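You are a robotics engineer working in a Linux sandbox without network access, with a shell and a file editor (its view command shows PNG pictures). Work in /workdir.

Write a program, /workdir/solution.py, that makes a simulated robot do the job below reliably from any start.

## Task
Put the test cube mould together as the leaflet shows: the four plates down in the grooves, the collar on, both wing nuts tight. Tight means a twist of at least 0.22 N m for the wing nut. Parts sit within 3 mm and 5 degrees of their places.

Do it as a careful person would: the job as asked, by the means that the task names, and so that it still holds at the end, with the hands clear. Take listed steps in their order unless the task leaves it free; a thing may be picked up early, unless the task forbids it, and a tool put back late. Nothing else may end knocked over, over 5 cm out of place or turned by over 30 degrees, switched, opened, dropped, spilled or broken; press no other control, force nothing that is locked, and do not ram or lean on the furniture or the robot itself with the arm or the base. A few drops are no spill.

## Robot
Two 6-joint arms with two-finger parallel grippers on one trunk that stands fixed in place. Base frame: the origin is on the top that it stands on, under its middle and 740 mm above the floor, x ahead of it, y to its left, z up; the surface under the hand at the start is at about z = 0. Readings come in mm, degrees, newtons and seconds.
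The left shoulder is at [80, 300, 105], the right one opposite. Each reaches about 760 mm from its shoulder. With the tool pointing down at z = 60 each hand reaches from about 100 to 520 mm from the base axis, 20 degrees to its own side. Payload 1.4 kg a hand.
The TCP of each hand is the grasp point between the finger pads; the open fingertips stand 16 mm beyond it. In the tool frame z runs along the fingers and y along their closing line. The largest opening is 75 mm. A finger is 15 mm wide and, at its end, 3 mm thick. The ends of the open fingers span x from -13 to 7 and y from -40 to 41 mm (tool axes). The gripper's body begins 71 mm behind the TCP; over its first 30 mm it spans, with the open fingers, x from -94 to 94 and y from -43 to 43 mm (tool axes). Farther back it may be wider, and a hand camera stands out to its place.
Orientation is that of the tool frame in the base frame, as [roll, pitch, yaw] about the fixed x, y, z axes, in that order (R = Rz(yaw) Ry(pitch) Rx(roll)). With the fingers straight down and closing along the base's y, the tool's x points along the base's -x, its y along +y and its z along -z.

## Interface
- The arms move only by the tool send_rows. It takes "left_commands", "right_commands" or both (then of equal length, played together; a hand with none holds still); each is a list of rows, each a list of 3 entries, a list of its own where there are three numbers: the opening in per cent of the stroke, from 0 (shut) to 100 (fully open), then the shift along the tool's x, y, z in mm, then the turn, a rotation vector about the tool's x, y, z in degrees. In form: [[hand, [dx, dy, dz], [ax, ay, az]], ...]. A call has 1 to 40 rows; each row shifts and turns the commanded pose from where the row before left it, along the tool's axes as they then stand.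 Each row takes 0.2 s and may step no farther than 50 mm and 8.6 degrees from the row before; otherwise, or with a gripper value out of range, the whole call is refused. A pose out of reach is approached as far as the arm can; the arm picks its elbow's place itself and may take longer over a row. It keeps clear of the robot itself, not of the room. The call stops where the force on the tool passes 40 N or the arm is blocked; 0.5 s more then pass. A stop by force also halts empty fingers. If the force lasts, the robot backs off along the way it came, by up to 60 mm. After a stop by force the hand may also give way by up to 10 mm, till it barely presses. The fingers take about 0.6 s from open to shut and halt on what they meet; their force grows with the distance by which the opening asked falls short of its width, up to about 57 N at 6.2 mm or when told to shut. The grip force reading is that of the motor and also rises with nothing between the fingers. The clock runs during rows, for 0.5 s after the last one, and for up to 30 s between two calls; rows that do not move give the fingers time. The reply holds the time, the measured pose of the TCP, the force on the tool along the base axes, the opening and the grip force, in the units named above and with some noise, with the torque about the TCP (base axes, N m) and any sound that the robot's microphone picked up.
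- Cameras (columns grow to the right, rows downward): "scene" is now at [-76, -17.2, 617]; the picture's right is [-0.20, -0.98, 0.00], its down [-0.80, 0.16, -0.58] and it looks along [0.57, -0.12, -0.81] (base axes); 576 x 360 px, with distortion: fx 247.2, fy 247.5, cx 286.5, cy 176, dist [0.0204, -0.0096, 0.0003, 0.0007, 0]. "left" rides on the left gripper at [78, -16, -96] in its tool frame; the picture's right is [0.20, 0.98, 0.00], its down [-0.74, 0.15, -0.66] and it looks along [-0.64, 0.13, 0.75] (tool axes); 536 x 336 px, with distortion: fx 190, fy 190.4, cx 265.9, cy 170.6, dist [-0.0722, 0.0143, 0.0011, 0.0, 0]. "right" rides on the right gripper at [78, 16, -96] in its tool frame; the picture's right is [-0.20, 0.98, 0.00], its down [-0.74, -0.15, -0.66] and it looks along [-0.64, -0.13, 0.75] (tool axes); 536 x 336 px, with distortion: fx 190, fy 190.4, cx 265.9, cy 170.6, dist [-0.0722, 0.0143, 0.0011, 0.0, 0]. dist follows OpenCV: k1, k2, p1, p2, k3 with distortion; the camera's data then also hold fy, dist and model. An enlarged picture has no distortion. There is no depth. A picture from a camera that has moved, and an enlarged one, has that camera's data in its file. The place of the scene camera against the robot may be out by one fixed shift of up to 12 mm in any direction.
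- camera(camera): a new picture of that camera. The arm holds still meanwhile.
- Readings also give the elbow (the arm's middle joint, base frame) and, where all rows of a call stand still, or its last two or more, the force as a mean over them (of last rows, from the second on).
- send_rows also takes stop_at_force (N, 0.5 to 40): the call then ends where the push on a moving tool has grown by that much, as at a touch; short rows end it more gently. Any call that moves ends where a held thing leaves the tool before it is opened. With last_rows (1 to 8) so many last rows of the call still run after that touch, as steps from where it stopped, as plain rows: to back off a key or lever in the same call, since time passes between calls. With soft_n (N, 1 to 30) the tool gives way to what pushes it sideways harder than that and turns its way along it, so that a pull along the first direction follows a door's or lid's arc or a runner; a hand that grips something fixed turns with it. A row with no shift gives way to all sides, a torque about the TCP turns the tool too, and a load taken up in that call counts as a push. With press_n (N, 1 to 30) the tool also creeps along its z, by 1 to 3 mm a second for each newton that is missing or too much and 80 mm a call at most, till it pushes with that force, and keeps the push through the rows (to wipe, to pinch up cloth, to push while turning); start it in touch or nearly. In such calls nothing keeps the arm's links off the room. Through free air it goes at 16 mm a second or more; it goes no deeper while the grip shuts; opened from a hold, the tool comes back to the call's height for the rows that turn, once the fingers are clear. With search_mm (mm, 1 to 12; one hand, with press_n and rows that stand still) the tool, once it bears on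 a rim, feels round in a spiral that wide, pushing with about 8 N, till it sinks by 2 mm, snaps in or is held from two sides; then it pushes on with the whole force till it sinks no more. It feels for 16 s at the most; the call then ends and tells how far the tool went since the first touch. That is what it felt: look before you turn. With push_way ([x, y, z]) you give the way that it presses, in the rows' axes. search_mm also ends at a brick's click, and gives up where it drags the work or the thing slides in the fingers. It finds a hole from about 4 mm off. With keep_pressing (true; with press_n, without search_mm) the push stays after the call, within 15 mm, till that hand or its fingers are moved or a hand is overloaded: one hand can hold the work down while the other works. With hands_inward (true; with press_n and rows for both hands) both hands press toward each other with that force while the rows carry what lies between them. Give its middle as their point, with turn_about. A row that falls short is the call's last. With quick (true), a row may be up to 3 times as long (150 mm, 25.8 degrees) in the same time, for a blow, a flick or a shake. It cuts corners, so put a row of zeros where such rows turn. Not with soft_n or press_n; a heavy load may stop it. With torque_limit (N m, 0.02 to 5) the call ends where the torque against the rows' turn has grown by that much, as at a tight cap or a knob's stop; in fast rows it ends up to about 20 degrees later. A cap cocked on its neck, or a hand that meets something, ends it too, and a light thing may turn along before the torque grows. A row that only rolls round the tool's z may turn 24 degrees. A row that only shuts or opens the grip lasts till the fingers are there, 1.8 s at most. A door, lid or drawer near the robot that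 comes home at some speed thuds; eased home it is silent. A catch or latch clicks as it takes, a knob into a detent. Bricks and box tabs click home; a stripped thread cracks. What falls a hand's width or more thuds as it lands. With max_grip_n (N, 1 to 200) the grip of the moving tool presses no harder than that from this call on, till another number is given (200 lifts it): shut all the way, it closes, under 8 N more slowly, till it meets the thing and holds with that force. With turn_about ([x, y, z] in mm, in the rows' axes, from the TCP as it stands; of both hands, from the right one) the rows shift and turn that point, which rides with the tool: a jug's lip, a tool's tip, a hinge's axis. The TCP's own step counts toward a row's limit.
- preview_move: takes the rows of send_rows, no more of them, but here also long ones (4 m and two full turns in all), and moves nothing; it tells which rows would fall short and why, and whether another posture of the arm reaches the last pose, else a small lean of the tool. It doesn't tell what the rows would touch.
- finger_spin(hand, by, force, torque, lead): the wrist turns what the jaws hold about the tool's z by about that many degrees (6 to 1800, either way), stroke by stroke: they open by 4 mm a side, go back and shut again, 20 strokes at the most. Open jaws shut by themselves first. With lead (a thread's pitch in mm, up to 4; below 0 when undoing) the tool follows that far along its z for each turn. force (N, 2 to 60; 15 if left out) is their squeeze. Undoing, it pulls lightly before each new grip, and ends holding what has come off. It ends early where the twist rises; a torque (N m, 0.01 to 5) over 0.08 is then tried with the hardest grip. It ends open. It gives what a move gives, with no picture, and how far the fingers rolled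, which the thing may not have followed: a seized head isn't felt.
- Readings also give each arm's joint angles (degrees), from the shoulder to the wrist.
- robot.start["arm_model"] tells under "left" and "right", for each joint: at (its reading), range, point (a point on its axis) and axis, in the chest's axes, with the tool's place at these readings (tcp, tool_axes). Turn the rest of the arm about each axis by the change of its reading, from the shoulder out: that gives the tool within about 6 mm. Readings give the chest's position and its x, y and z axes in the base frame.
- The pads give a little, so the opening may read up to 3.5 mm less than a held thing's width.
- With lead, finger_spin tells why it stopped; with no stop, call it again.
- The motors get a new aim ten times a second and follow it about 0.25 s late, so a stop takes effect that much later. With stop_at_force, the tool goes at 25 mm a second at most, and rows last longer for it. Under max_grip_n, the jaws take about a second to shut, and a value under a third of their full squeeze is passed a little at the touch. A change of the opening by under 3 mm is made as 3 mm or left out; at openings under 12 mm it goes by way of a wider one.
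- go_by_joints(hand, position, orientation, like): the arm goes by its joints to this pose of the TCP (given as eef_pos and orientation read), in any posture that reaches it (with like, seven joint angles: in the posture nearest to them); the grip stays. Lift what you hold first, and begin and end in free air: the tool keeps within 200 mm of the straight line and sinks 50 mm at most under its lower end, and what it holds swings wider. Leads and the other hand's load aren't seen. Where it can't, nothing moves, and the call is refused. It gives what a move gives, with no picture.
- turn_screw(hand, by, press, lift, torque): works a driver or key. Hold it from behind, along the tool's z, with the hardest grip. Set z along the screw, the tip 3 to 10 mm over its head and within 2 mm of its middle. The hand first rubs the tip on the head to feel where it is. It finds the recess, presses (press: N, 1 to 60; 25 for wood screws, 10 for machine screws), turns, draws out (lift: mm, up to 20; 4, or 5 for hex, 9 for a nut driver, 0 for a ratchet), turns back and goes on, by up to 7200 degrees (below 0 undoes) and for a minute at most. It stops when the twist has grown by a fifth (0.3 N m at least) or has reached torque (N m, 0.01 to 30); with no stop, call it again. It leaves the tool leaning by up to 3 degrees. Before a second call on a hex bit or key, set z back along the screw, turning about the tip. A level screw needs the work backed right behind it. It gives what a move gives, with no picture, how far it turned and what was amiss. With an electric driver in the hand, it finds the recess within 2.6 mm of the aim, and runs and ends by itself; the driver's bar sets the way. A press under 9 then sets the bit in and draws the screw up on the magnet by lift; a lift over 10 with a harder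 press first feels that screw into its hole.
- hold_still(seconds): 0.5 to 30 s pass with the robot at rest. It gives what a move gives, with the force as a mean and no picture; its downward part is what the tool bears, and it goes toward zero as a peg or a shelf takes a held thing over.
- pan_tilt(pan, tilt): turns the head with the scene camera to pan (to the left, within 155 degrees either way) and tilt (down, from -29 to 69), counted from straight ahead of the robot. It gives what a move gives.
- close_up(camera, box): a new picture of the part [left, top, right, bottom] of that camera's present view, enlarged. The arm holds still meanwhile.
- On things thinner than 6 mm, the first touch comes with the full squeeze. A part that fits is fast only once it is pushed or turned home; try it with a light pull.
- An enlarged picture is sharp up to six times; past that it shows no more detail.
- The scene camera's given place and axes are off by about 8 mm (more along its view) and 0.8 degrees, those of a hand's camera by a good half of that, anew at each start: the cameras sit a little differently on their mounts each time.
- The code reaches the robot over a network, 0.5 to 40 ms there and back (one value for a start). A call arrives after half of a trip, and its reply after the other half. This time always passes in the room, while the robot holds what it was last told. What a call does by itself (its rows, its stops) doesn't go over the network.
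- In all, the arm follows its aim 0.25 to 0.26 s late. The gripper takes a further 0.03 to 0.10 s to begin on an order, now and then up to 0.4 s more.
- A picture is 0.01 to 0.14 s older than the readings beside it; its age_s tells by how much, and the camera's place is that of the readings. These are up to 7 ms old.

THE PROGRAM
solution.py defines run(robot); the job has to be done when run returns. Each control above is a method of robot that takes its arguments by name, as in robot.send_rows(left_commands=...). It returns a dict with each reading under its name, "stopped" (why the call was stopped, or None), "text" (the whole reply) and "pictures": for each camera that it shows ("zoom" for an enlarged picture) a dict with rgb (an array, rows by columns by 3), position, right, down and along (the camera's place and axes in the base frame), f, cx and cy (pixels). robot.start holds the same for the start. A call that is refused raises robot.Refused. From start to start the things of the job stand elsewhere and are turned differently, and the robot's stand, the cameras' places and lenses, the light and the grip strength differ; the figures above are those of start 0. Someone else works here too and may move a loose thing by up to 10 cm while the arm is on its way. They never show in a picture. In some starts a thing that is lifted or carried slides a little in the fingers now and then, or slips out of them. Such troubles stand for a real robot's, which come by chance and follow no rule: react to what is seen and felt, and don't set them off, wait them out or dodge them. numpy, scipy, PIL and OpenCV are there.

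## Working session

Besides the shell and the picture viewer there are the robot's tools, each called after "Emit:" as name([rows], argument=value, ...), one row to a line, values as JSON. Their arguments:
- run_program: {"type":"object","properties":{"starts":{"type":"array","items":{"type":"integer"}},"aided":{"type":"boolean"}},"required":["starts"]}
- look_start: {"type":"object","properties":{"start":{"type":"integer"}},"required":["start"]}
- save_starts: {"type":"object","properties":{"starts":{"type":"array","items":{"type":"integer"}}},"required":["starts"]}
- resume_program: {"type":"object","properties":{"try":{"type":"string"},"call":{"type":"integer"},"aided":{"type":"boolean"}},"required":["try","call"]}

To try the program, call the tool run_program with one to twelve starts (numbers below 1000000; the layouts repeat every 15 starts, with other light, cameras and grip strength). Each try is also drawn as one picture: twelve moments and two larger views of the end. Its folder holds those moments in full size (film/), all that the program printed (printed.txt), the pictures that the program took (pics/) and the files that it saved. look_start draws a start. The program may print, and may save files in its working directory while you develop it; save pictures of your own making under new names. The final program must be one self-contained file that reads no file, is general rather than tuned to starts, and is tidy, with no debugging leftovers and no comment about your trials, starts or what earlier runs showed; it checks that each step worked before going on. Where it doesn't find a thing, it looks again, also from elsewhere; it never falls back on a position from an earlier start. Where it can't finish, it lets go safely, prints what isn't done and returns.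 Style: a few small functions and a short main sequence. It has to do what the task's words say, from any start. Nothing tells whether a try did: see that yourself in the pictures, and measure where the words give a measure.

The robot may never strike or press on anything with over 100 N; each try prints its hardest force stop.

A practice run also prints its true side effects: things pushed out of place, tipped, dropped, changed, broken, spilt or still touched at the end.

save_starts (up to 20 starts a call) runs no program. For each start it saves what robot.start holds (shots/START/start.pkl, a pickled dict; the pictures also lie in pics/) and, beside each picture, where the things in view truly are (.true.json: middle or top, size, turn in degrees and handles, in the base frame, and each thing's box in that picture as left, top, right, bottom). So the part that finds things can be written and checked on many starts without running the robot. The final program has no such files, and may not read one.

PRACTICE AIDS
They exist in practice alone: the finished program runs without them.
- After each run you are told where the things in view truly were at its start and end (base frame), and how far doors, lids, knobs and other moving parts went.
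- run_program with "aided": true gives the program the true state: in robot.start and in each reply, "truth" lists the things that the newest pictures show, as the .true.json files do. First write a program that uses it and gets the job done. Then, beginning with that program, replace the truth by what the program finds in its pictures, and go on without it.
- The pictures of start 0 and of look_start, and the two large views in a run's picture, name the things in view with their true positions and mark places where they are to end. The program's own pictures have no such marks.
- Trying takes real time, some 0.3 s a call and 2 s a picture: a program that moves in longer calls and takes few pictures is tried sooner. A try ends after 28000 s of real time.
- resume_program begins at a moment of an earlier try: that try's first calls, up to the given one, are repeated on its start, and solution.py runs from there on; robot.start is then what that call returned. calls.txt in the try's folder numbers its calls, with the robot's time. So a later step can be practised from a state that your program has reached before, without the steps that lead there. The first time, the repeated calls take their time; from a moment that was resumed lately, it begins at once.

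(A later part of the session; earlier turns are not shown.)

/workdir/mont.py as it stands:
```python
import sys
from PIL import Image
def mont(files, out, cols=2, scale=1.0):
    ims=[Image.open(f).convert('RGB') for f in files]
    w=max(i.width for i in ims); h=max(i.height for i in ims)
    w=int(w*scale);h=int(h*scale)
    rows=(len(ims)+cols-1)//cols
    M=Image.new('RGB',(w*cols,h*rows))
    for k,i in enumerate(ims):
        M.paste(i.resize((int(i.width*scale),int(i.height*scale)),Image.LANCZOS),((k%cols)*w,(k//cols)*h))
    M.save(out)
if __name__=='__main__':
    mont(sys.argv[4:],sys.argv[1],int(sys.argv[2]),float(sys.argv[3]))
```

View /workdir/tmp/a.png

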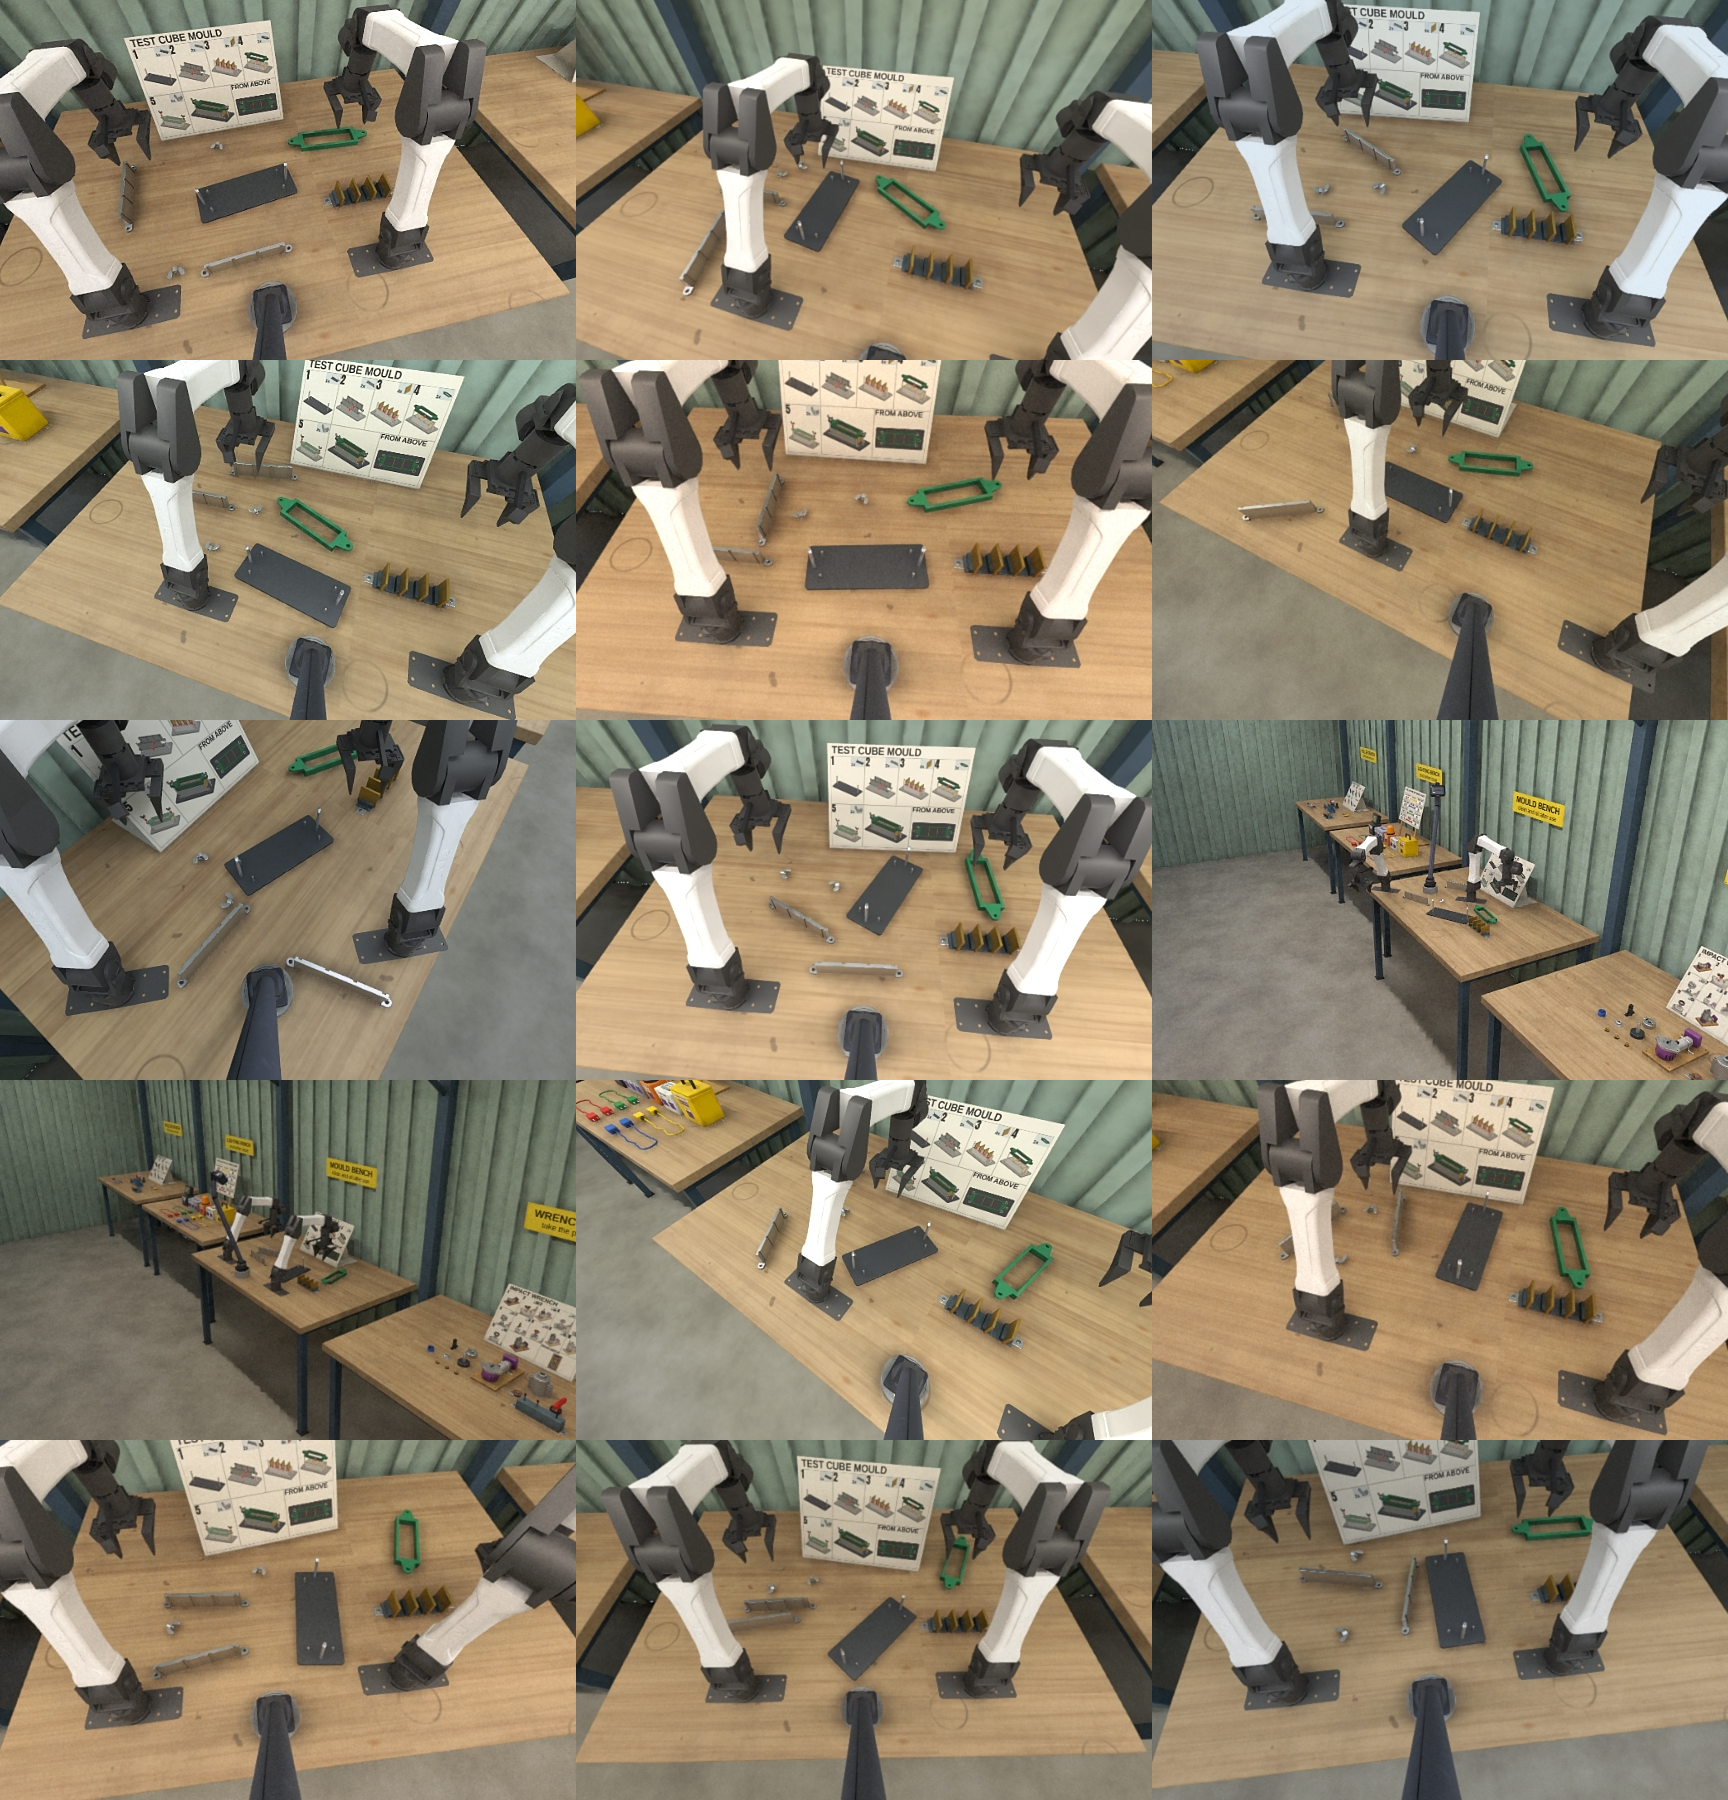

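```bash
cd /workdir; python3 - <<'E'
import pickle,json,glob
import numpy as np
for i in range(8,15):
    s=pickle.load(open(f'shots/{i}/start.pkl','rb'))
    th={}
    for c in ['scene','left','right']:
        for t in json.load(open(f'shots/{i}/pics/000_{c}.true.json'))['things']:
            th[(t['name'],tuple(t['centre']))]=t
    print(i, s['left_eef_pos'], s['right_eef_pos'], s.get('head pan, tilt'), s['pictures']['scene']['position'], s['chest position'], s['pictures']['scene']['rgb'].shape, s['pictures']['scene']['f'],s['pictures']['left']['f'])
    print('   ', '; '.join(f"{t['name'][:9]} {[int(x) for x in t['centre']]} y{t['yaw']:.0f} t{t['tilt']}" for t in th.values()))
s=pickle.load(open(f'shots/8/start.pkl','rb'))
print(s['text']); print(s.keys())
for c,p in s['pictures'].items(): print(c,{k:v for k,v in p.items() if k!='rgb'})
for i in range(15):
    s=pickle.load(open(f'shots/{i}/start.pkl','rb'))
    print(i,[ (c,p['f'],p['cx'],p['cy'],p.get('dist'),p['rgb'].shape[:2]) for c,p in s['pictures'].items() if c!='right'])
E
```

```text
8 [157.2, 536.7, 129.5] [399.0, -296.7, 130.9] None [2920.   958.1 1277.6] [0.1, 0.0, 105.1] (360, 576, 3) 488.5 190.0
    mould bas [337, 234, 45] y76 t0; grooved s [-89, 182, 25] y-99 t0; grooved s [187, -36, 25] y70 t0; cross pla [416, 395, 29] y45 t0; cross pla [448, 426, 29] y45 t0; cross pla [479, 457, 29] y45 t0; cross pla [510, 489, 29] y45 t0; filling c [273, 438, 10] y37 t0; wing nut [149, 304, 8] y-135 t90; leaflet [-105, 496, 133] y47 t0
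9 [399.8, 296.1, 113.1] [399.4, -296.8, 130.6] None [-1435.1 -2548.2  1310.7] [0.1, -0.1, 105.1] (360, 576, 3) 488.5 190.0
    mould bas [268, -175, 44] y13 t0; grooved s [333, 182, 25] y-70 t0; grooved s [218, 154, 25] y-94 t0; cross pla [235, -324, 29] y-90 t0; cross pla [235, -368, 29] y-90 t0; cross pla [235, -412, 29] y-90 t0; cross pla [235, -456, 29] y-90 t0; filling c [446, -395, 10] y16 t0; leaflet [667, -65, 133] y-91 t0
10 [400.2, 296.7, 121.3] [399.1, -296.9, 130.6] [34.9, 57.4] [-93.   46.7 612.6] [-0.1, 0.1, 105.0] (360, 576, 3) 236.9 190.0
    mould bas [279, 200, 44] y150 t0; grooved s [457, 526, 25] y-18 t0; grooved s [119, 533, 25] y26 t0; cross pla [235, -24, 29] y-90 t0; cross pla [235, -68, 29] y-90 t0; cross pla [235, -112, 29] y-90 t0; cross pla [235, -156, 29] y-90 t0; filling c [440, -141, 10] y-16 t0; wing nut [337, 417, 8] y7 t90; wing nut [316, 491, 8] y-85 t90; leaflet [634, 166, 133] y-83 t0
11 [399.2, 296.3, 115.1] [399.5, -296.3, 130.8] [14.4, 56.6] [-79.8  20.6 613.8] [0.1, 0.1, 104.9] (360, 576, 3) 270.6 190.0
    mould bas [369, 36, 44] y173 t0; grooved s [292, 466, 25] y158 t0; grooved s [382, 251, 25] y-167 t0; cross pla [235, -124, 29] y-90 t0; cross pla [235, -168, 29] y-90 t0; cross pla [235, -212, 29] y-90 t0; cross pla [235, -256, 29] y-90 t0; filling c [421, -219, 10] y10 t0; wing nut [408, 346, 8] y-86 t90; wing nut [223, 360, 8] y106 t90; leaflet [637, 126, 133] y-88 t0
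12 [399.4, 296.7, 121.8] [163.7, -534.7, 130.8] [-7.1, 60.2] [-83.   -9.6 608.7] [-0.2, 0.2, 105.0] (360, 576, 3) 268.7 190.0
    mould bas [243, -132, 44] y174 t0; grooved s [307, 155, 25] y-95 t0; grooved s [144, 161, 25] y-80 t0; cross pla [235, -324, 29] y-90 t0; cross pla [235, -368, 29] y-90 t0; cross pla [235, -412, 29] y-90 t0; cross pla [235, -456, 29] y-90 t0; filling c [463, -446, 10] y161 t0; wing nut [246, 236, 8] y-30 t90; wing nut [401, 8, 8] y-110 t90; leaflet [607, -28, 133] y-81 t0
13 [399.1, 296.0, 130.5] [399.3, -296.6, 130.6] [-1.1, 60.5] [-82.9  -1.5 608.4] [-0.1, -0.2, 105.3] (360, 576, 3) 224.4 190.0
    mould bas [208, -39, 44] y-45 t0; grooved s [306, 254, 25] y-87 t0; grooved s [246, 295, 25] y99 t0; cross pla [235, -224, 29] y-90 t0; cross pla [235, -268, 29] y-90 t0; cross pla [235, -312, 29] y-90 t0; cross pla [235, -356, 29] y-90 t0; filling c [486, -340, 10] y157 t0; wing nut [382, 296, 8] y-174 t90; wing nut [414, 162, 8] y-63 t90; leaflet [582, -16, 133] y-100 t0
14 [399.3, 296.3, 117.7] [399.6, -296.9, 130.5] [-6.5, 63.8] [-88.4  -8.1 604.1] [0.0, 0.0, 105.1] (360, 576, 3) 262.2 190.0
    mould bas [258, -81, 44] y3 t0; grooved s [272, 29, 25] y-11 t0; grooved s [333, 212, 25] y78 t0; cross pla [235, -324, 29] y-90 t0; cross pla [235, -368, 29] y-90 t0; filling c [455, -413, 10] y89 t0; wing nut [179, 198, 8] y-158 t90; wing nut [419, 174, 8] y-34 t90; leaflet [593, 20, 133] y-81 t0
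time: 0.0
left_eef_pos: [157.2, 536.7, 129.5]
left_orientation: [-179.8, -0.6, -179.5]
left_ft_force: [0.1, 1.0, 0.1]
left_ft_torque: [0.02, -0.01, 0.01]
left_grip_width: 75.1
left_gripper_force: 0.1
left_joint angles: [-59.0, 1.3, 0.0, 102.4, 76.8, 90.4, -58.5]
left_elbow: [73.1, 322.0, 369.1]
right_eef_pos: [399.0, -296.7, 130.9]
right_orientation: [179.6, 0.3, 179.6]
right_ft_force: [-0.5, -1.1, -0.3]
right_ft_torque: [0.04, -0.01, -0.01]
right_grip_width: 75.1
right_gripper_force: 0.1
right_joint angles: [0.3, 24.9, 0.0, 72.8, 82.1, 89.6, 0.7]
right_elbow: [191.0, -299.1, 345.0]
chest position: [0.1, 0.0, 105.1]
chest axes: [[1.0, 0.0, 0.0], [0.0, 1.0, 0.0], [0.0, 0.0, 1.0]]
dict_keys(['stopped', 'text', 'time', 'left_eef_pos', 'left_orientation', 'left_ft_force', 'left_ft_torque', 'left_grip_width', 'left_gripper_force', 'left_joint angles', 'left_elbow', 'right_eef_pos', 'right_orientation', 'right_ft_force', 'right_ft_torque', 'right_grip_width', 'right_gripper_force', 'right_joint angles', 'right_elbow', 'chest position', 'chest axes', 'pictures', 'arm_model'])
scene {'position': array([2920. ,  958.1, 1277.6]), 'right': array([-0.3003,  0.9538,  0.    ]), 'down': array([ 0.3704,  0.1166, -0.9215]), 'along': array([-0.879 , -0.2767, -0.3883]), 'f': 488.5, 'cx': 286.5, 'cy': 176.0, 'fy': 489.1, 'dist': array([ 0.0204, -0.0096,  0.0003,  0.0007,  0.    ]), 'model': 'radial', 'age_s': 0.126}
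right {'position': array([ 320.8, -281.6,  227.6]), 'right': array([0.2098, 0.9777, 0.0093]), 'down': array([ 0.7349, -0.164 ,  0.658 ]), 'along': array([ 0.6449, -0.1312, -0.7529]), 'f': 190.0, 'cx': 265.9, 'cy': 170.6, 'fy': 190.4, 'dist': array([-0.0722,  0.0143,  0.0011,  0.    ,  0.    ]), 'model': 'radial', 'age_s': 0.111}
left {'position': array([ 79.6, 520. , 226.5]), 'right': array([-2.118e-01,  9.773e-01, -5.000e-04]), 'down': array([0.7442, 0.1616, 0.6481]), 'along': array([ 0.6335,  0.1368, -0.7616]), 'f': 190.0, 'cx': 265.9, 'cy': 170.6, 'fy': 190.4, 'dist': array([-0.0722,  0.0143,  0.0011,  0.    ,  0.    ]), 'model': 'radial', 'age_s': 0.115}
0 [('scene', 247.2, 286.5, 176.0, array([ 0.0204, -0.0096,  0.0003,  0.0007,  0.    ]), (360, 576)), ('left', 190.0, 265.9, 170.6, array([-0.0722,  0.0143,  0.0011,  0.    ,  0.    ]), (336, 536))]
1 [('scene', 250.5, 286.5, 176.0, array([ 0.0204, -0.0096,  0.0003,  0.0007,  0.    ]), (360, 576)), ('left', 190.0, 265.9, 170.6, array([-0.0722,  0.0143,  0.0011,  0.    ,  0.    ]), (336, 536))]
2 [('scene', 273.0, 286.5, 176.0, array([ 0.0204, -0.0096,  0.0003,  0.0007,  0.    ]), (360, 576)), ('left', 190.0, 265.9, 170.6, array([-0.0722,  0.0143,  0.0011,  0.    ,  0.    ]), (336, 536))]
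3 [('scene', 258.1, 286.5, 176.0, array([ 0.0204, -0.0096,  0.0003,  0.0007,  0.    ]), (360, 576)), ('left', 190.0, 265.9, 170.6, array([-0.0722,  0.0143,  0.0011,  0.    ,  0.    ]), (336, 536))]
4 [('scene', 288.7, 286.5, 176.0, array([ 0.0204, -0.0096,  0.0003,  0.0007,  0.    ]), (360, 576)), ('left', 190.0, 265.9, 170.6, array([-0.0722,  0.0143,  0.0011,  0.    ,  0.    ]), (336, 536))]
5 [('scene', 241.9, 286.5, 176.0, array([ 0.0204, -0.0096,  0.0003,  0.0007,  0.    ]), (360, 576)), ('left', 190.0, 265.9, 170.6, array([-0.0722,  0.0143,  0.0011,  0.    ,  0.    ]), (336, 536))]
6 [('scene', 285.5, 286.5, 176.0, array([ 0.0204, -0.0096,  0.0003,  0.0007,  0.    ]), (360, 576)), ('left', 190.0, 265.9, 170.6, array([-0.0722,  0.0143,  0.0011,  0.    ,  0.    ]), (336, 536))]
7 [('scene', 256.4, 286.5, 176.0, array([ 0.0204, -0.0096,  0.0003,  0.0007,  0.    ]), (360, 576)), ('left', 190.0, 265.9, 170.6, array([-0.0722,  0.0143,  0.0011,  0.    ,  0.    ]), (336, 536))]
8 [('scene', 488.5, 286.5, 176.0, array([ 0.0204, -0.0096,  0.0003,  0.0007,  0.    ]), (360, 576)), ('left', 190.0, 265.9, 170.6, array([-0.0722,  0.0143,  0.0011,  0.    ,  0.    ]), (336, 536))]
9 [('scene', 488.5, 286.5, 176.0, array([ 0.0204, -0.0096,  0.0003,  0.0007,  0.    ]), (360, 576)), ('left', 190.0, 265.9, 170.6, array([-0.0722,  0.0143,  0.0011,  0.    ,  0.    ]), (336, 536))]
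10 [('scene', 236.9, 286.5, 176.0, array([ 0.0204, -0.0096,  0.0003,  0.0007,  0.    ]), (360, 576)), ('left', 190.0, 265.9, 170.6, array([-0.0722,  0.0143,  0.0011,  0.    ,  0.    ]), (336, 536))]
11 [('scene', 270.6, 286.5, 176.0, array([ 0.0204, -0.0096,  0.0003,  0.0007,  0.    ]), (360, 576)), ('left', 190.0, 265.9, 170.6, array([-0.0722,  0.0143,  0.0011,  0.    ,  0.    ]), (336, 536))]
12 [('scene', 268.7, 286.5, 176.0, array([ 0.0204, -0.0096,  0.0003,  0.0007,  0.    ]), (360, 576)), ('left', 190.0, 265.9, 170.6, array([-0.0722,  0.0143,  0.0011,  0.    ,  0.    ]), (336, 536))]
13 [('scene', 224.4, 286.5, 176.0, array([ 0.0204, -0.0096,  0.0003,  0.0007,  0.    ]), (360, 576)), ('left', 190.0, 265.9, 170.6, array([-0.0722,  0.0143,  0.0011,  0.    ,  0.    ]), (336, 536))]
14 [('scene', 262.2, 286.5, 176.0, array([ 0.0204, -0.0096,  0.0003,  0.0007,  0.    ]), (360, 576)), ('left', 190.0, 265.9, 170.6, array([-0.0722,  0.0143,  0.0011,  0.    ,  0.    ]), (336, 536))]
```

Emit:
look_start(start=8)

```text
time: 0.0
left_eef_pos: [157.2, 536.7, 129.5]
left_orientation: [-179.8, -0.6, -179.5]
left_ft_force: [0.1, 1.0, 0.1]
left_ft_torque: [0.02, -0.01, 0.01]
left_grip_width: 75.1
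left_gripper_force: 0.1
left_joint angles: [-59.0, 1.3, 0.0, 102.4, 76.8, 90.4, -58.5]
left_elbow: [73.1, 322.0, 369.1]
right_eef_pos: [399.0, -296.7, 130.9]
right_orientation: [179.6, 0.3, 179.6]
right_ft_force: [-0.5, -1.1, -0.3]
right_ft_torque: [0.04, -0.01, -0.01]
right_grip_width: 75.1
right_gripper_force: 0.1
right_joint angles: [0.3, 24.9, 0.0, 72.8, 82.1, 89.6, 0.7]
right_elbow: [191.0, -299.1, 345.0]
chest position: [0.1, 0.0, 105.1]
chest axes: [[1.0, 0.0, 0.0], [0.0, 1.0, 0.0], [0.0, 0.0, 1.0]]
pictures: runs/003_start8/pics/000_scene.png, runs/003_start8/pics/000_right.png, runs/003_start8/pics/000_left.png
```

```bash
cd /workdir; python3 mont.py tmp/a.png 2 1.6 runs/003_start8/pics/000_scene.png runs/003_start8/pics/000_right.png runs/003_start8/pics/000_left.png shots/9/pics/000_scene.png shots/6/pics/000_scene.png shots/6/pics/000_right.png; which gcc g++ cc clang; python3 -V; python3 -c "import torch" ; python3 -c "import numba"; python3 -c "import matplotlib";python3 -c "import mujoco"
```

```text
Python 3.13.15which: no gcc in (/usr/local/sbin:/usr/local/bin:/usr/sbin:/usr/bin:/sbin:/bin)
which: no g++ in (/usr/local/sbin:/usr/local/bin:/usr/sbin:/usr/bin:/sbin:/bin)
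which: no cc in (/usr/local/sbin:/usr/local/bin:/usr/sbin:/usr/bin:/sbin:/bin)
which: no clang in (/usr/local/sbin:/usr/local/bin:/usr/sbin:/usr/bin:/sbin:/bin)
Traceback (most recent call last):
  File "<string>", line 1, in <module>
    import torch
ModuleNotFoundError: No module named 'torch'
Traceback (most recent call last):
  File "<string>", line 1, in <module>
    import numba
ModuleNotFoundError: No module named 'numba'
Traceback (most recent call last):
  File "<string>", line 1, in <module>
    import matplotlib
ModuleNotFoundError: No module named 'matplotlib'
```

View /workdir/tmp/a.png

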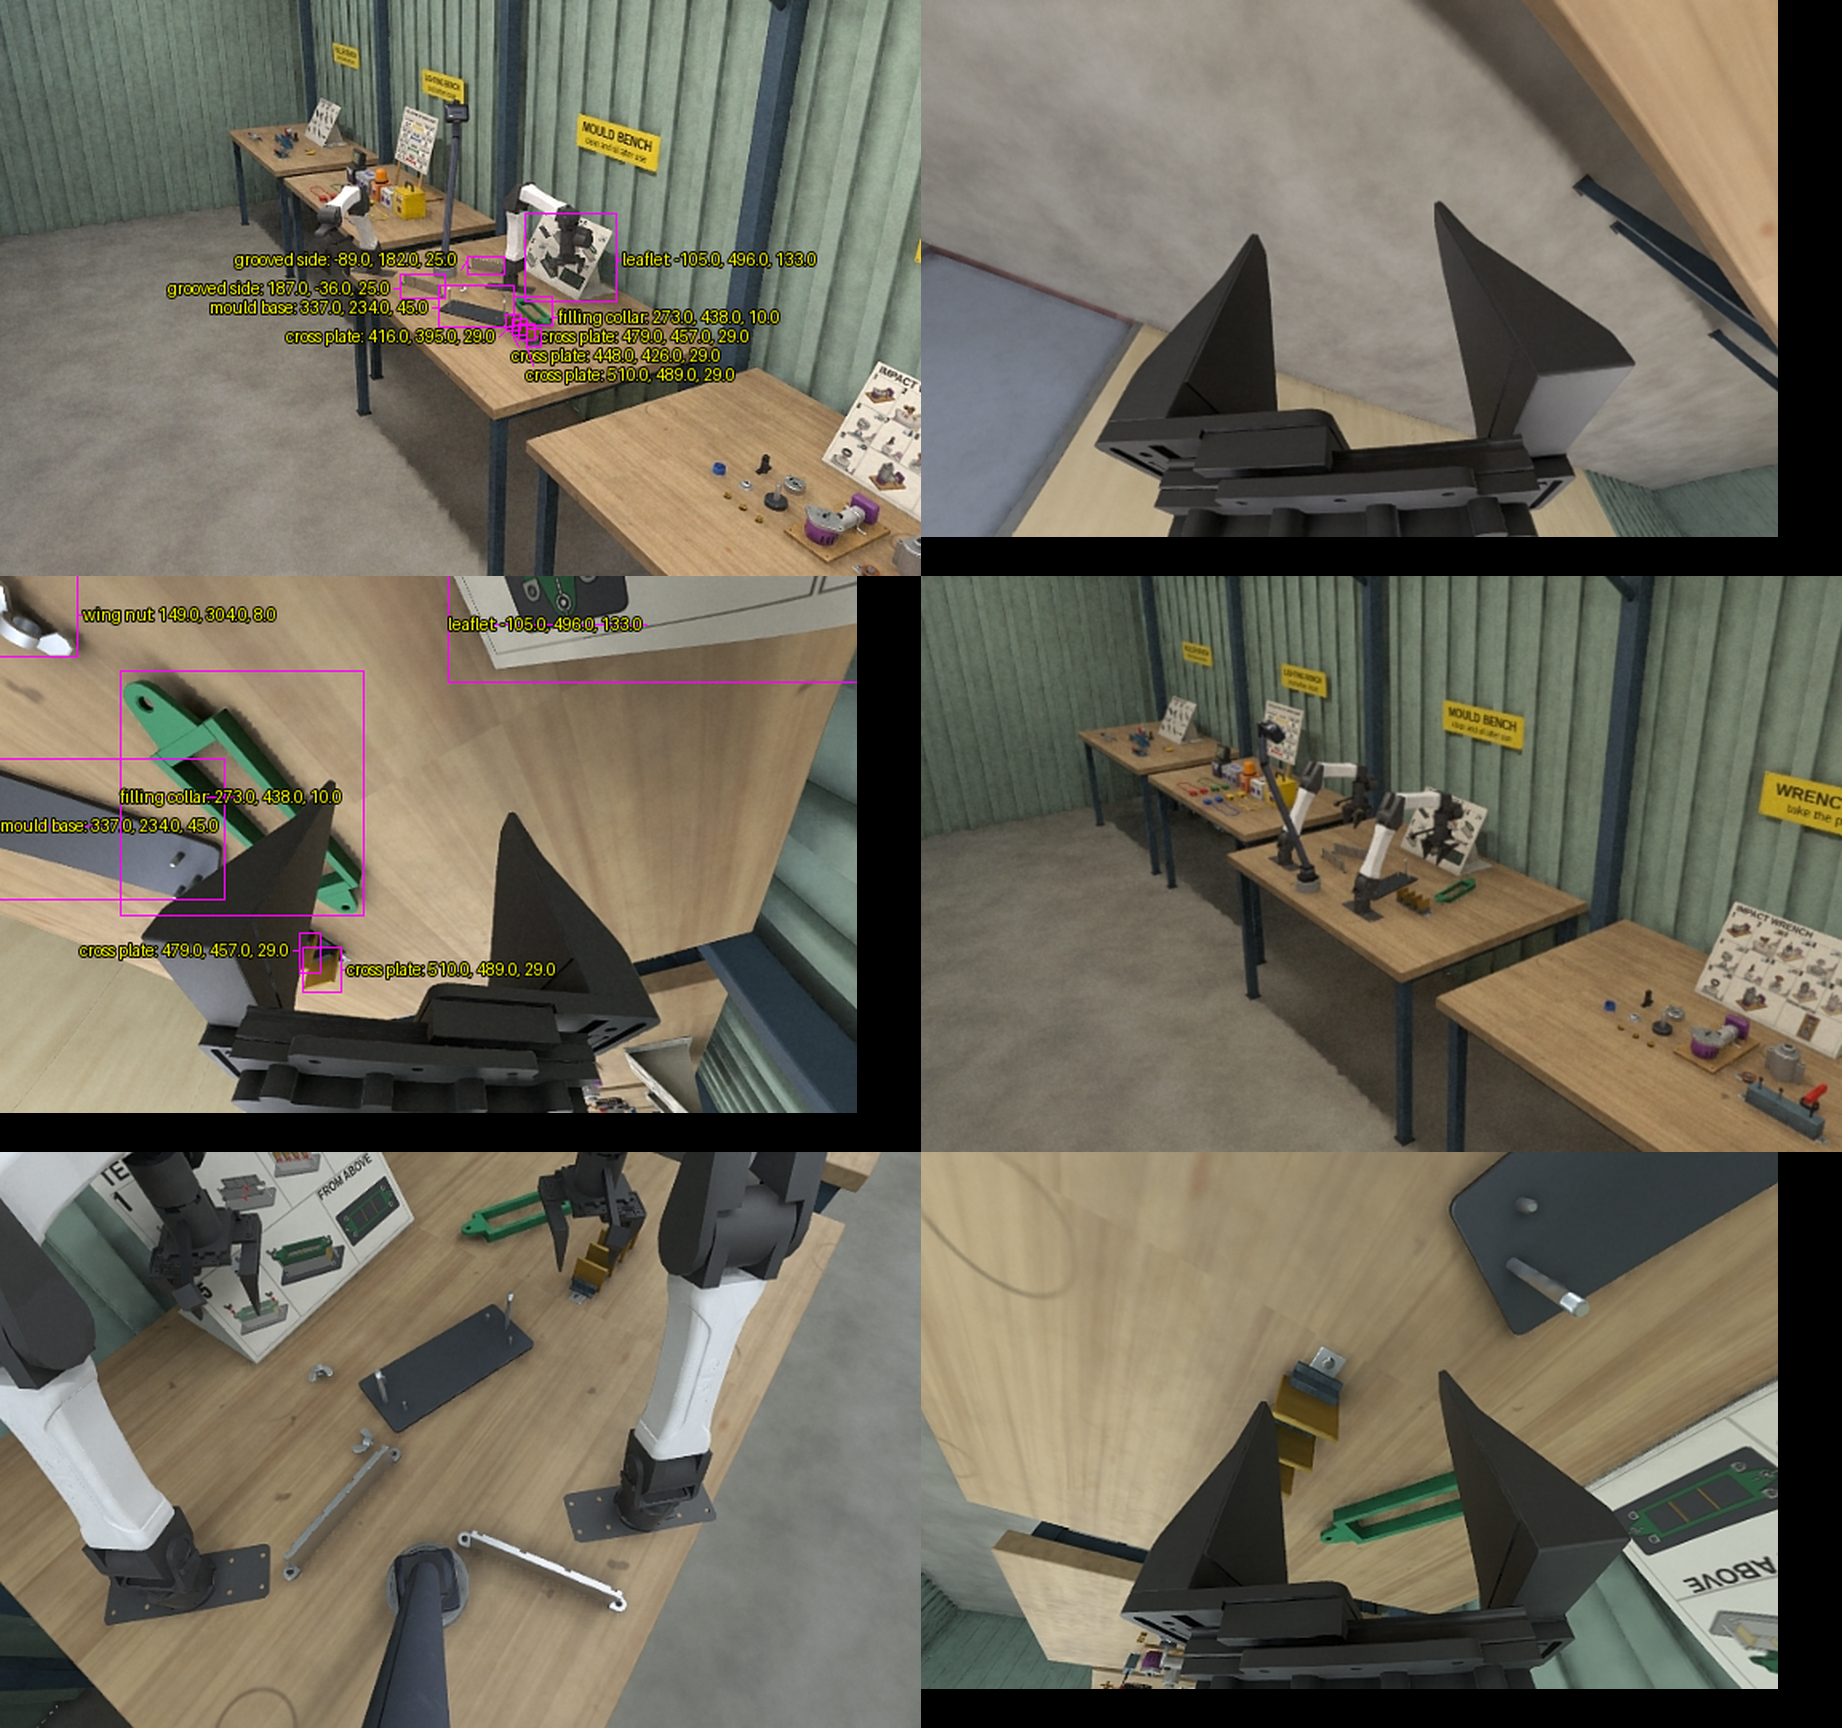

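Emit:
save_starts(starts=[15,16,17,18,19,20,21,22,23,24,25,26,27,28,29,36,38,39,53,54])

```text
shots/15: start.pkl, pics/000_scene.true.json, pics/000_right.true.json, pics/000_left.true.json
shots/16: start.pkl, pics/000_scene.true.json, pics/000_right.true.json, pics/000_left.true.json
shots/17: start.pkl, pics/000_scene.true.json, pics/000_right.true.json, pics/000_left.true.json
shots/18: start.pkl, pics/000_scene.true.json, pics/000_right.true.json, pics/000_left.true.json
shots/19: start.pkl, pics/000_scene.true.json, pics/000_right.true.json, pics/000_left.true.json
shots/20: start.pkl, pics/000_scene.true.json, pics/000_right.true.json, pics/000_left.true.json
shots/21: start.pkl, pics/000_scene.true.json, pics/000_right.true.json, pics/000_left.true.json
shots/22: start.pkl, pics/000_scene.true.json, pics/000_right.true.json, pics/000_left.true.json
shots/23: start.pkl, pics/000_scene.true.json, pics/000_right.true.json, pics/000_left.true.json
shots/24: start.pkl, pics/000_scene.true.json, pics/000_right.true.json, pics/000_left.true.json
shots/25: start.pkl, pics/000_scene.true.json, pics/000_right.true.json, pics/000_left.true.json
shots/26: start.pkl, pics/000_scene.true.json, pics/000_right.true.json, pics/000_left.true.json
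shots/27: start.pkl, pics/000_scene.true.json, pics/000_right.true.json, pics/000_left.true.json
shots/28: start.pkl, pics/000_scene.true.json, pics/000_right.true.json, pics/000_left.true.json
shots/29: start.pkl, pics/000_scene.true.json, pics/000_right.true.json, pics/000_left.true.json
shots/36: start.pkl, pics/000_scene.true.json, pics/000_right.true.json, pics/000_left.true.json
shots/38: start.pkl, pics/000_scene.true.json, pics/000_right.true.json, pics/000_left.true.json
shots/39: start.pkl, pics/000_scene.true.json, pics/000_right.true.json, pics/000_left.true.json
shots/53: start.pkl, pics/000_scene.true.json, pics/000_right.true.json, pics/000_left.true.json
shots/54: start.pkl, pics/000_scene.true.json, pics/000_right.true.json, pics/000_left.true.json
```

```bash
cd /workdir; python3 - <<'E'
import pickle,json,glob
import numpy as np
L=[15, 16, 17, 18, 19, 20, 21, 22, 23, 24, 25, 26, 27, 28, 29, 36, 38, 39, 53, 54]
for i in L:
    s=pickle.load(open(f'shots/{i}/start.pkl','rb'))
    th={}
    for c in ['scene','left','right']:
        for t in json.load(open(f'shots/{i}/pics/000_{c}.true.json'))['things']:
            th[(t['name'],tuple(t['centre']))]=t
    print(i, i%15, s.get('head pan, tilt'), s['pictures']['scene']['position'], s['pictures']['scene']['f'], '; '.join(f"{t['name'][:4]} {[int(x) for x in t['centre'][:2]]} y{t['yaw']:.0f}" for t in th.values() if t['name'][0] in 'mwg'))
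E
python3 mont.py tmp/a.png 4 0.75 $(for i in 15 16 17 18 19 20 21 22 23 24 25 26 27 28 29 36 38 39 53 54; do echo shots/$i/pics/000_scene.png; done)
```

```text
15 0 [-1.4, 60.8] [-83.3  -1.9 608. ] 255.6 moul [312, 25] y99; groo [115, 43] y-85; groo [363, 349] y5; wing [122, 212] y-79; wing [501, 101] y-107
16 1 [19.4, 52.4] [-76.7  29.3 620.1] 276.0 moul [350, 245] y172; groo [325, 475] y-89; groo [141, 479] y9; wing [491, 385] y50; wing [437, 435] y85
17 2 [10.7, 51.6] [-72.2  16.6 621.3] 275.0 moul [282, 14] y147; groo [404, 270] y-120; groo [177, 383] y93; wing [266, 360] y111; wing [294, 213] y-118
18 3 [10.7, 58.9] [-81.9  14.8 610.6] 234.1 moul [166, 89] y-100; groo [331, 433] y-86; groo [495, 287] y-79; wing [351, 257] y131; wing [196, 326] y89
19 4 None [-1092.7 -2386.6  1234.9] 488.5 moul [214, 20] y-86; groo [365, 277] y-1; groo [216, 352] y-93; wing [413, 43] y-116; wing [353, 200] y118
20 5 [25.7, 52.7] [-80.6  38.1 619.6] 235.2 moul [267, 290] y-93; groo [439, 664] y-116; groo [31, 590] y123; wing [410, 378] y174
21 6 [-4.7, 64.3] [-88.9  -5.8 603.5] 289.3 moul [340, -79] y117; groo [123, 98] y134; groo [0, -142] y58; wing [221, 66] y153; wing [354, 126] y-76
22 7 [-0.8, 56.6] [-77.3  -1.1 613.8] 300.9 moul [380, -42] y-27; groo [257, 191] y-117; groo [132, 27] y92; wing [418, 273] y-8; wing [385, 115] y-147
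23 8 None [1848.1 1184.5  639.3] 488.5 moul [337, 234] y76; groo [-89, 182] y-99; groo [187, -36] y70; wing [149, 304] y-135
24 9 [-5.2, 57.4] [-78.7  -7.5 612.7] 290.0 moul [268, -175] y13; groo [333, 182] y-70; groo [218, 154] y-94; wing [231, -46] y67; wing [90, 74] y163
25 10 [27.6, 58.2] [-88.7  37.3 611.5] 272.3 moul [279, 200] y150; groo [457, 526] y-18; groo [119, 533] y26; wing [337, 417] y7; wing [316, 491] y-85
26 11 [21.9, 57.7] [-84.7  30.4 612.2] 268.1 moul [369, 36] y173; groo [292, 466] y158; groo [382, 251] y-167; wing [408, 346] y-86; wing [223, 360] y106
27 12 [-20.4, 60.0] [-87.  -27.2 609.1] 239.6 moul [243, -132] y174; groo [307, 155] y-95; groo [144, 161] y-80; wing [246, 236] y-30; wing [401, 8] y-110
28 13 None [-1390.3  4189.6  1423.7] 488.5 moul [208, -39] y-45; groo [306, 254] y-87; groo [246, 295] y99; wing [382, 296] y-174; wing [414, 162] y-63
29 14 None [ -484.3 -3303.4  1229.2] 488.5 moul [258, -81] y3; groo [272, 29] y-11; groo [333, 212] y78; wing [419, 174] y-34
36 6 [-22.9, 57.9] [-85.5 -31.4 612. ] 281.8 moul [340, -79] y117; groo [123, 98] y134; groo [0, -142] y58; wing [221, 66] y153; wing [354, 126] y-76
38 8 None [3248.1 1126.6 1565. ] 488.5 moul [337, 234] y76; groo [-89, 182] y-99; groo [187, -36] y70; wing [149, 304] y-135
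39 9 [-2.4, 57.2] [-78.1  -3.4 613. ] 232.0 moul [268, -175] y13; groo [333, 182] y-70; groo [218, 154] y-94; wing [231, -46] y67; wing [90, 74] y163
53 8 None [2030.9 1006.9 1174.4] 488.5 moul [337, 234] y76; groo [-89, 182] y-99; groo [187, -36] y70; wing [149, 304] y-135
54 9 None [-1412.8 -2554.7  1282. ] 488.5 moul [268, -175] y13; groo [333, 182] y-70; groo [218, 154] y-94
```

View /workdir/tmp/a.png

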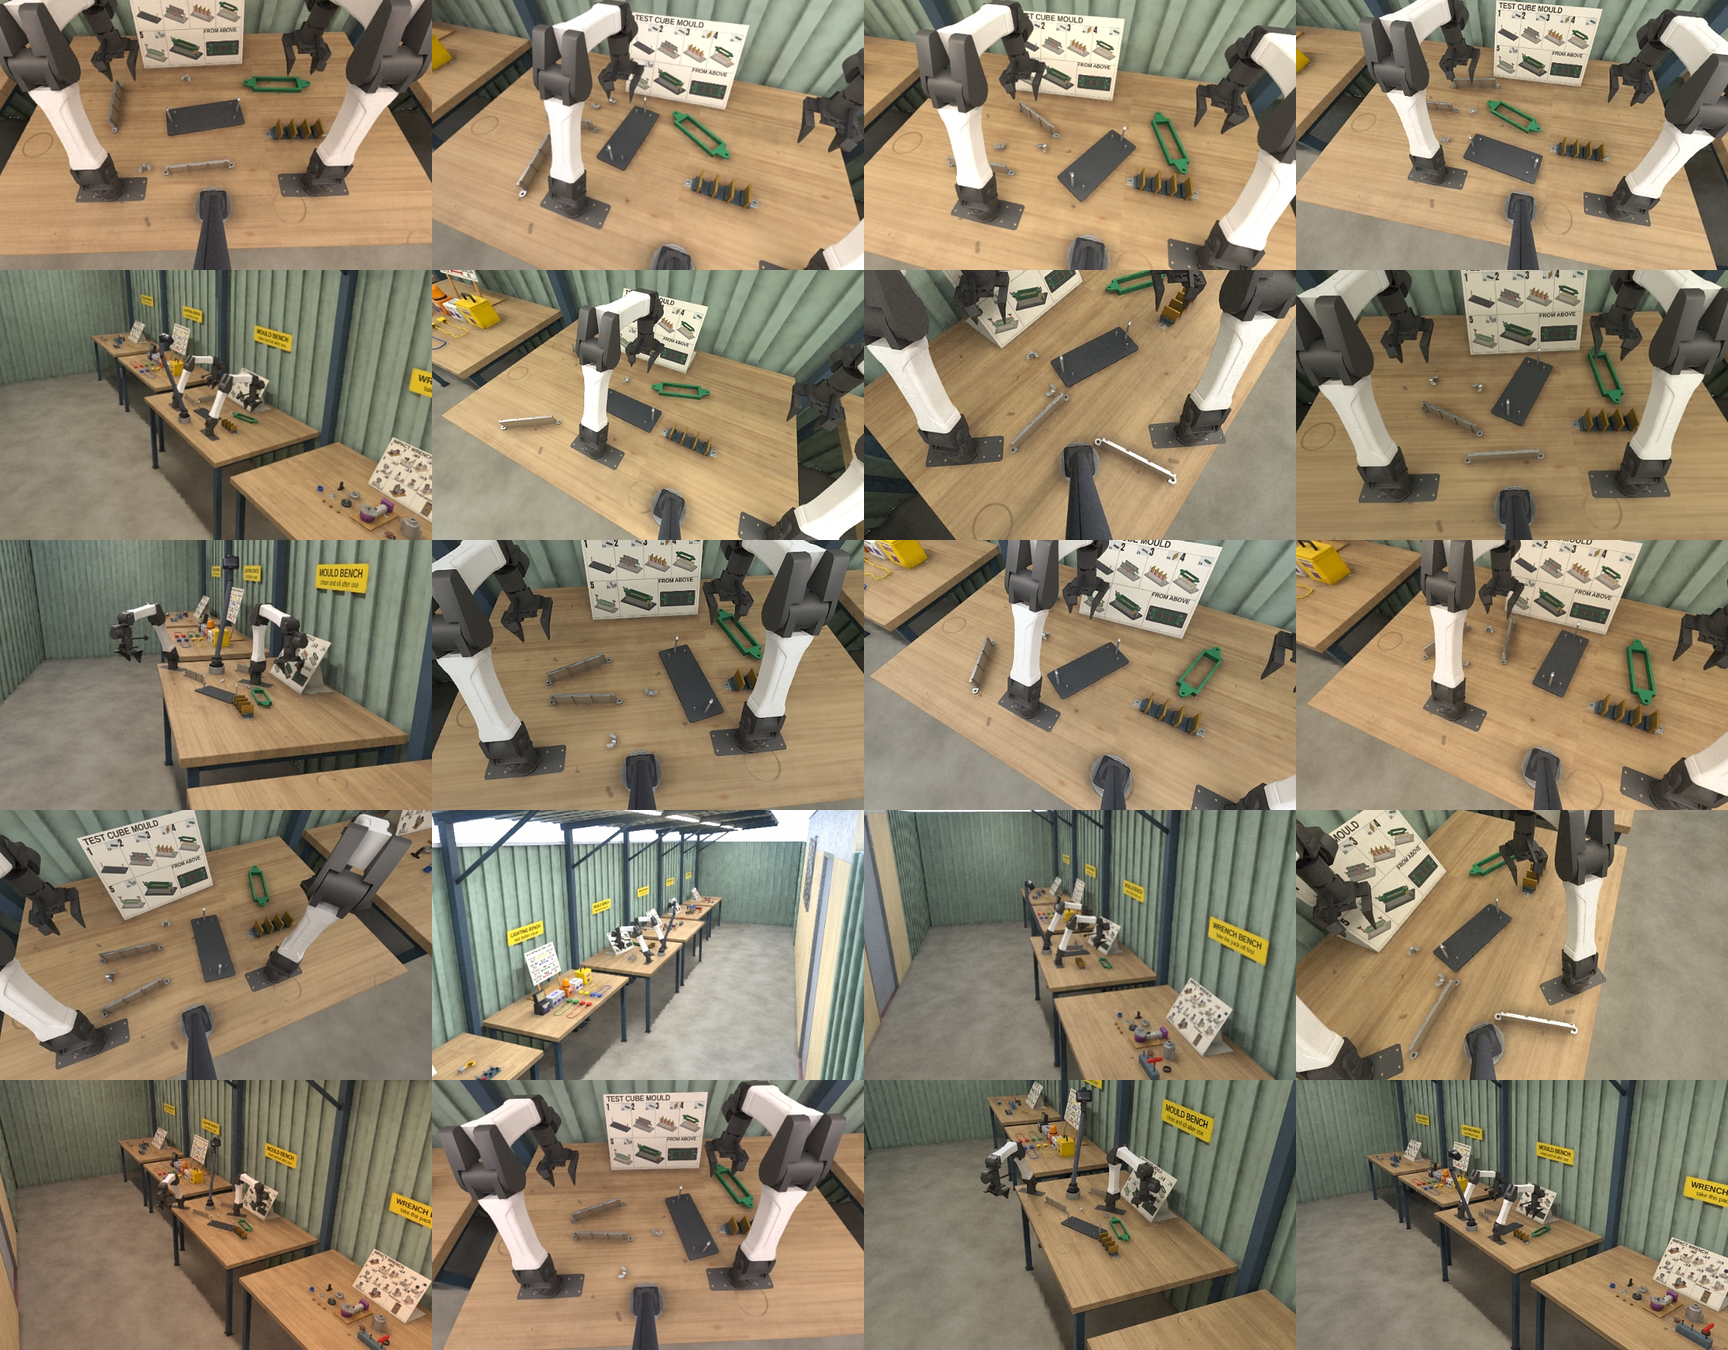

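```bash
cd /workdir
python3 - <<'E'
import pickle,numpy as np
from scipy.spatial.transform import Rotation as Ro
np.set_printoptions(precision=3,suppress=True)
for i in [0,1,8,12]:
  s=pickle.load(open(f'shots/{i}/start.pkl','rb'))
  for h in ['left','right']:
    m=s['arm_model'][h]
    at=np.array(m['at']);P=np.array(m['point']);A=np.array(m['axis']);tcp=np.array(m['tcp']);R=np.array(m['tool_axes'])
    ref=np.array([0,0,0,90,90,90,0.])
    # move to the reference config
    P=P.copy();A=A.copy();R=R.T.copy()
    for j in [0,1,3,4,5,6]:
        Q=Ro.from_rotvec(A[j]/np.linalg.norm(A[j])*np.radians(ref[j]-at[j])).as_matrix()
        for k in range(j+1,7):
            P[k]=P[j]+Q@(P[k]-P[j]);A[k]=Q@A[k]
        tcp=P[j]+Q@(tcp-P[j]);R=Q@R
    print(i,h,P[[0,1,3,4,5,6]].round(1).tolist(),tcp.round(1)); 
    if i==0: print(A.round(3).tolist(),R.round(3).tolist())
E
```

```text
0 left [[60.0, 300.0, -40.9], [80.0, 300.0, 0.0], [80.0, 300.0, 264.0], [325.0, 299.9, 324.0], [364.5, 300.0, 250.1], [325.1, 300.0, 214.7]] [281.  300.   83.7]
[[0.0, 0.0, -1.0], [0.0, 1.0, 0.0], [0.0, 0.0, 0.0], [0.0, 1.0, 0.0], [0.0, 1.0, 0.0], [1.0, -0.0, -0.0], [0.0, -0.0, 1.0]] [[-1.0, 0.0, -0.0], [0.0, 1.0, 0.0], [0.0, 0.0, -1.0]]
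0 right [[60.0, -300.0, -40.9], [80.0, -300.0, 0.0], [79.9, -300.0, 264.0], [325.0, -300.0, 324.0], [364.5, -300.0, 250.1], [324.9, -300.0, 214.7]] [ 281.  -300.    83.8]
[[0.0, 0.0, 1.0], [0.0, 1.0, 0.0], [0.0, 0.0, 0.0], [0.0, 1.0, -0.0], [0.0, 1.0, -0.0], [-1.0, 0.0, -0.0], [-0.0, -0.0, -1.0]] [[-1.0, -0.0, -0.0], [-0.0, 1.0, -0.0], [0.0, -0.0, -1.0]]
1 left [[60.0, 300.0, -40.9], [80.0, 300.0, 0.0], [80.0, 300.0, 264.0], [325.0, 300.0, 324.0], [364.5, 300.0, 250.1], [325.0, 299.9, 214.7]] [281.  300.   83.7]
1 right [[60.0, -300.0, -40.9], [80.0, -300.0, 0.0], [80.0, -300.0, 264.0], [325.0, -300.0, 324.1], [364.4, -300.0, 250.1], [325.0, -300.0, 214.8]] [ 281.  -300.    83.7]
8 left [[60.0, 300.0, -40.9], [80.0, 300.0, 0.0], [80.0, 300.0, 264.1], [325.1, 300.0, 324.0], [364.6, 300.0, 250.1], [325.1, 299.9, 214.7]] [281.  300.   83.8]
8 right [[60.0, -300.0, -40.9], [80.0, -300.0, 0.0], [80.0, -300.0, 264.0], [325.0, -299.9, 324.1], [364.4, -300.0, 250.0], [325.0, -300.0, 214.8]] [ 281.  -300.    83.8]
12 left [[60.0, 300.0, -40.9], [80.0, 300.0, 0.0], [80.0, 300.0, 264.0], [325.0, 300.0, 324.0], [364.5, 300.0, 250.1], [325.0, 300.0, 214.7]] [281.  300.   83.8]
12 right [[60.0, -300.0, -40.9], [80.0, -300.0, 0.0], [80.1, -299.9, 264.0], [325.0, -299.9, 324.0], [364.5, -300.0, 250.0], [325.1, -300.0, 214.7]] [ 281.1 -299.9   83.7]
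```

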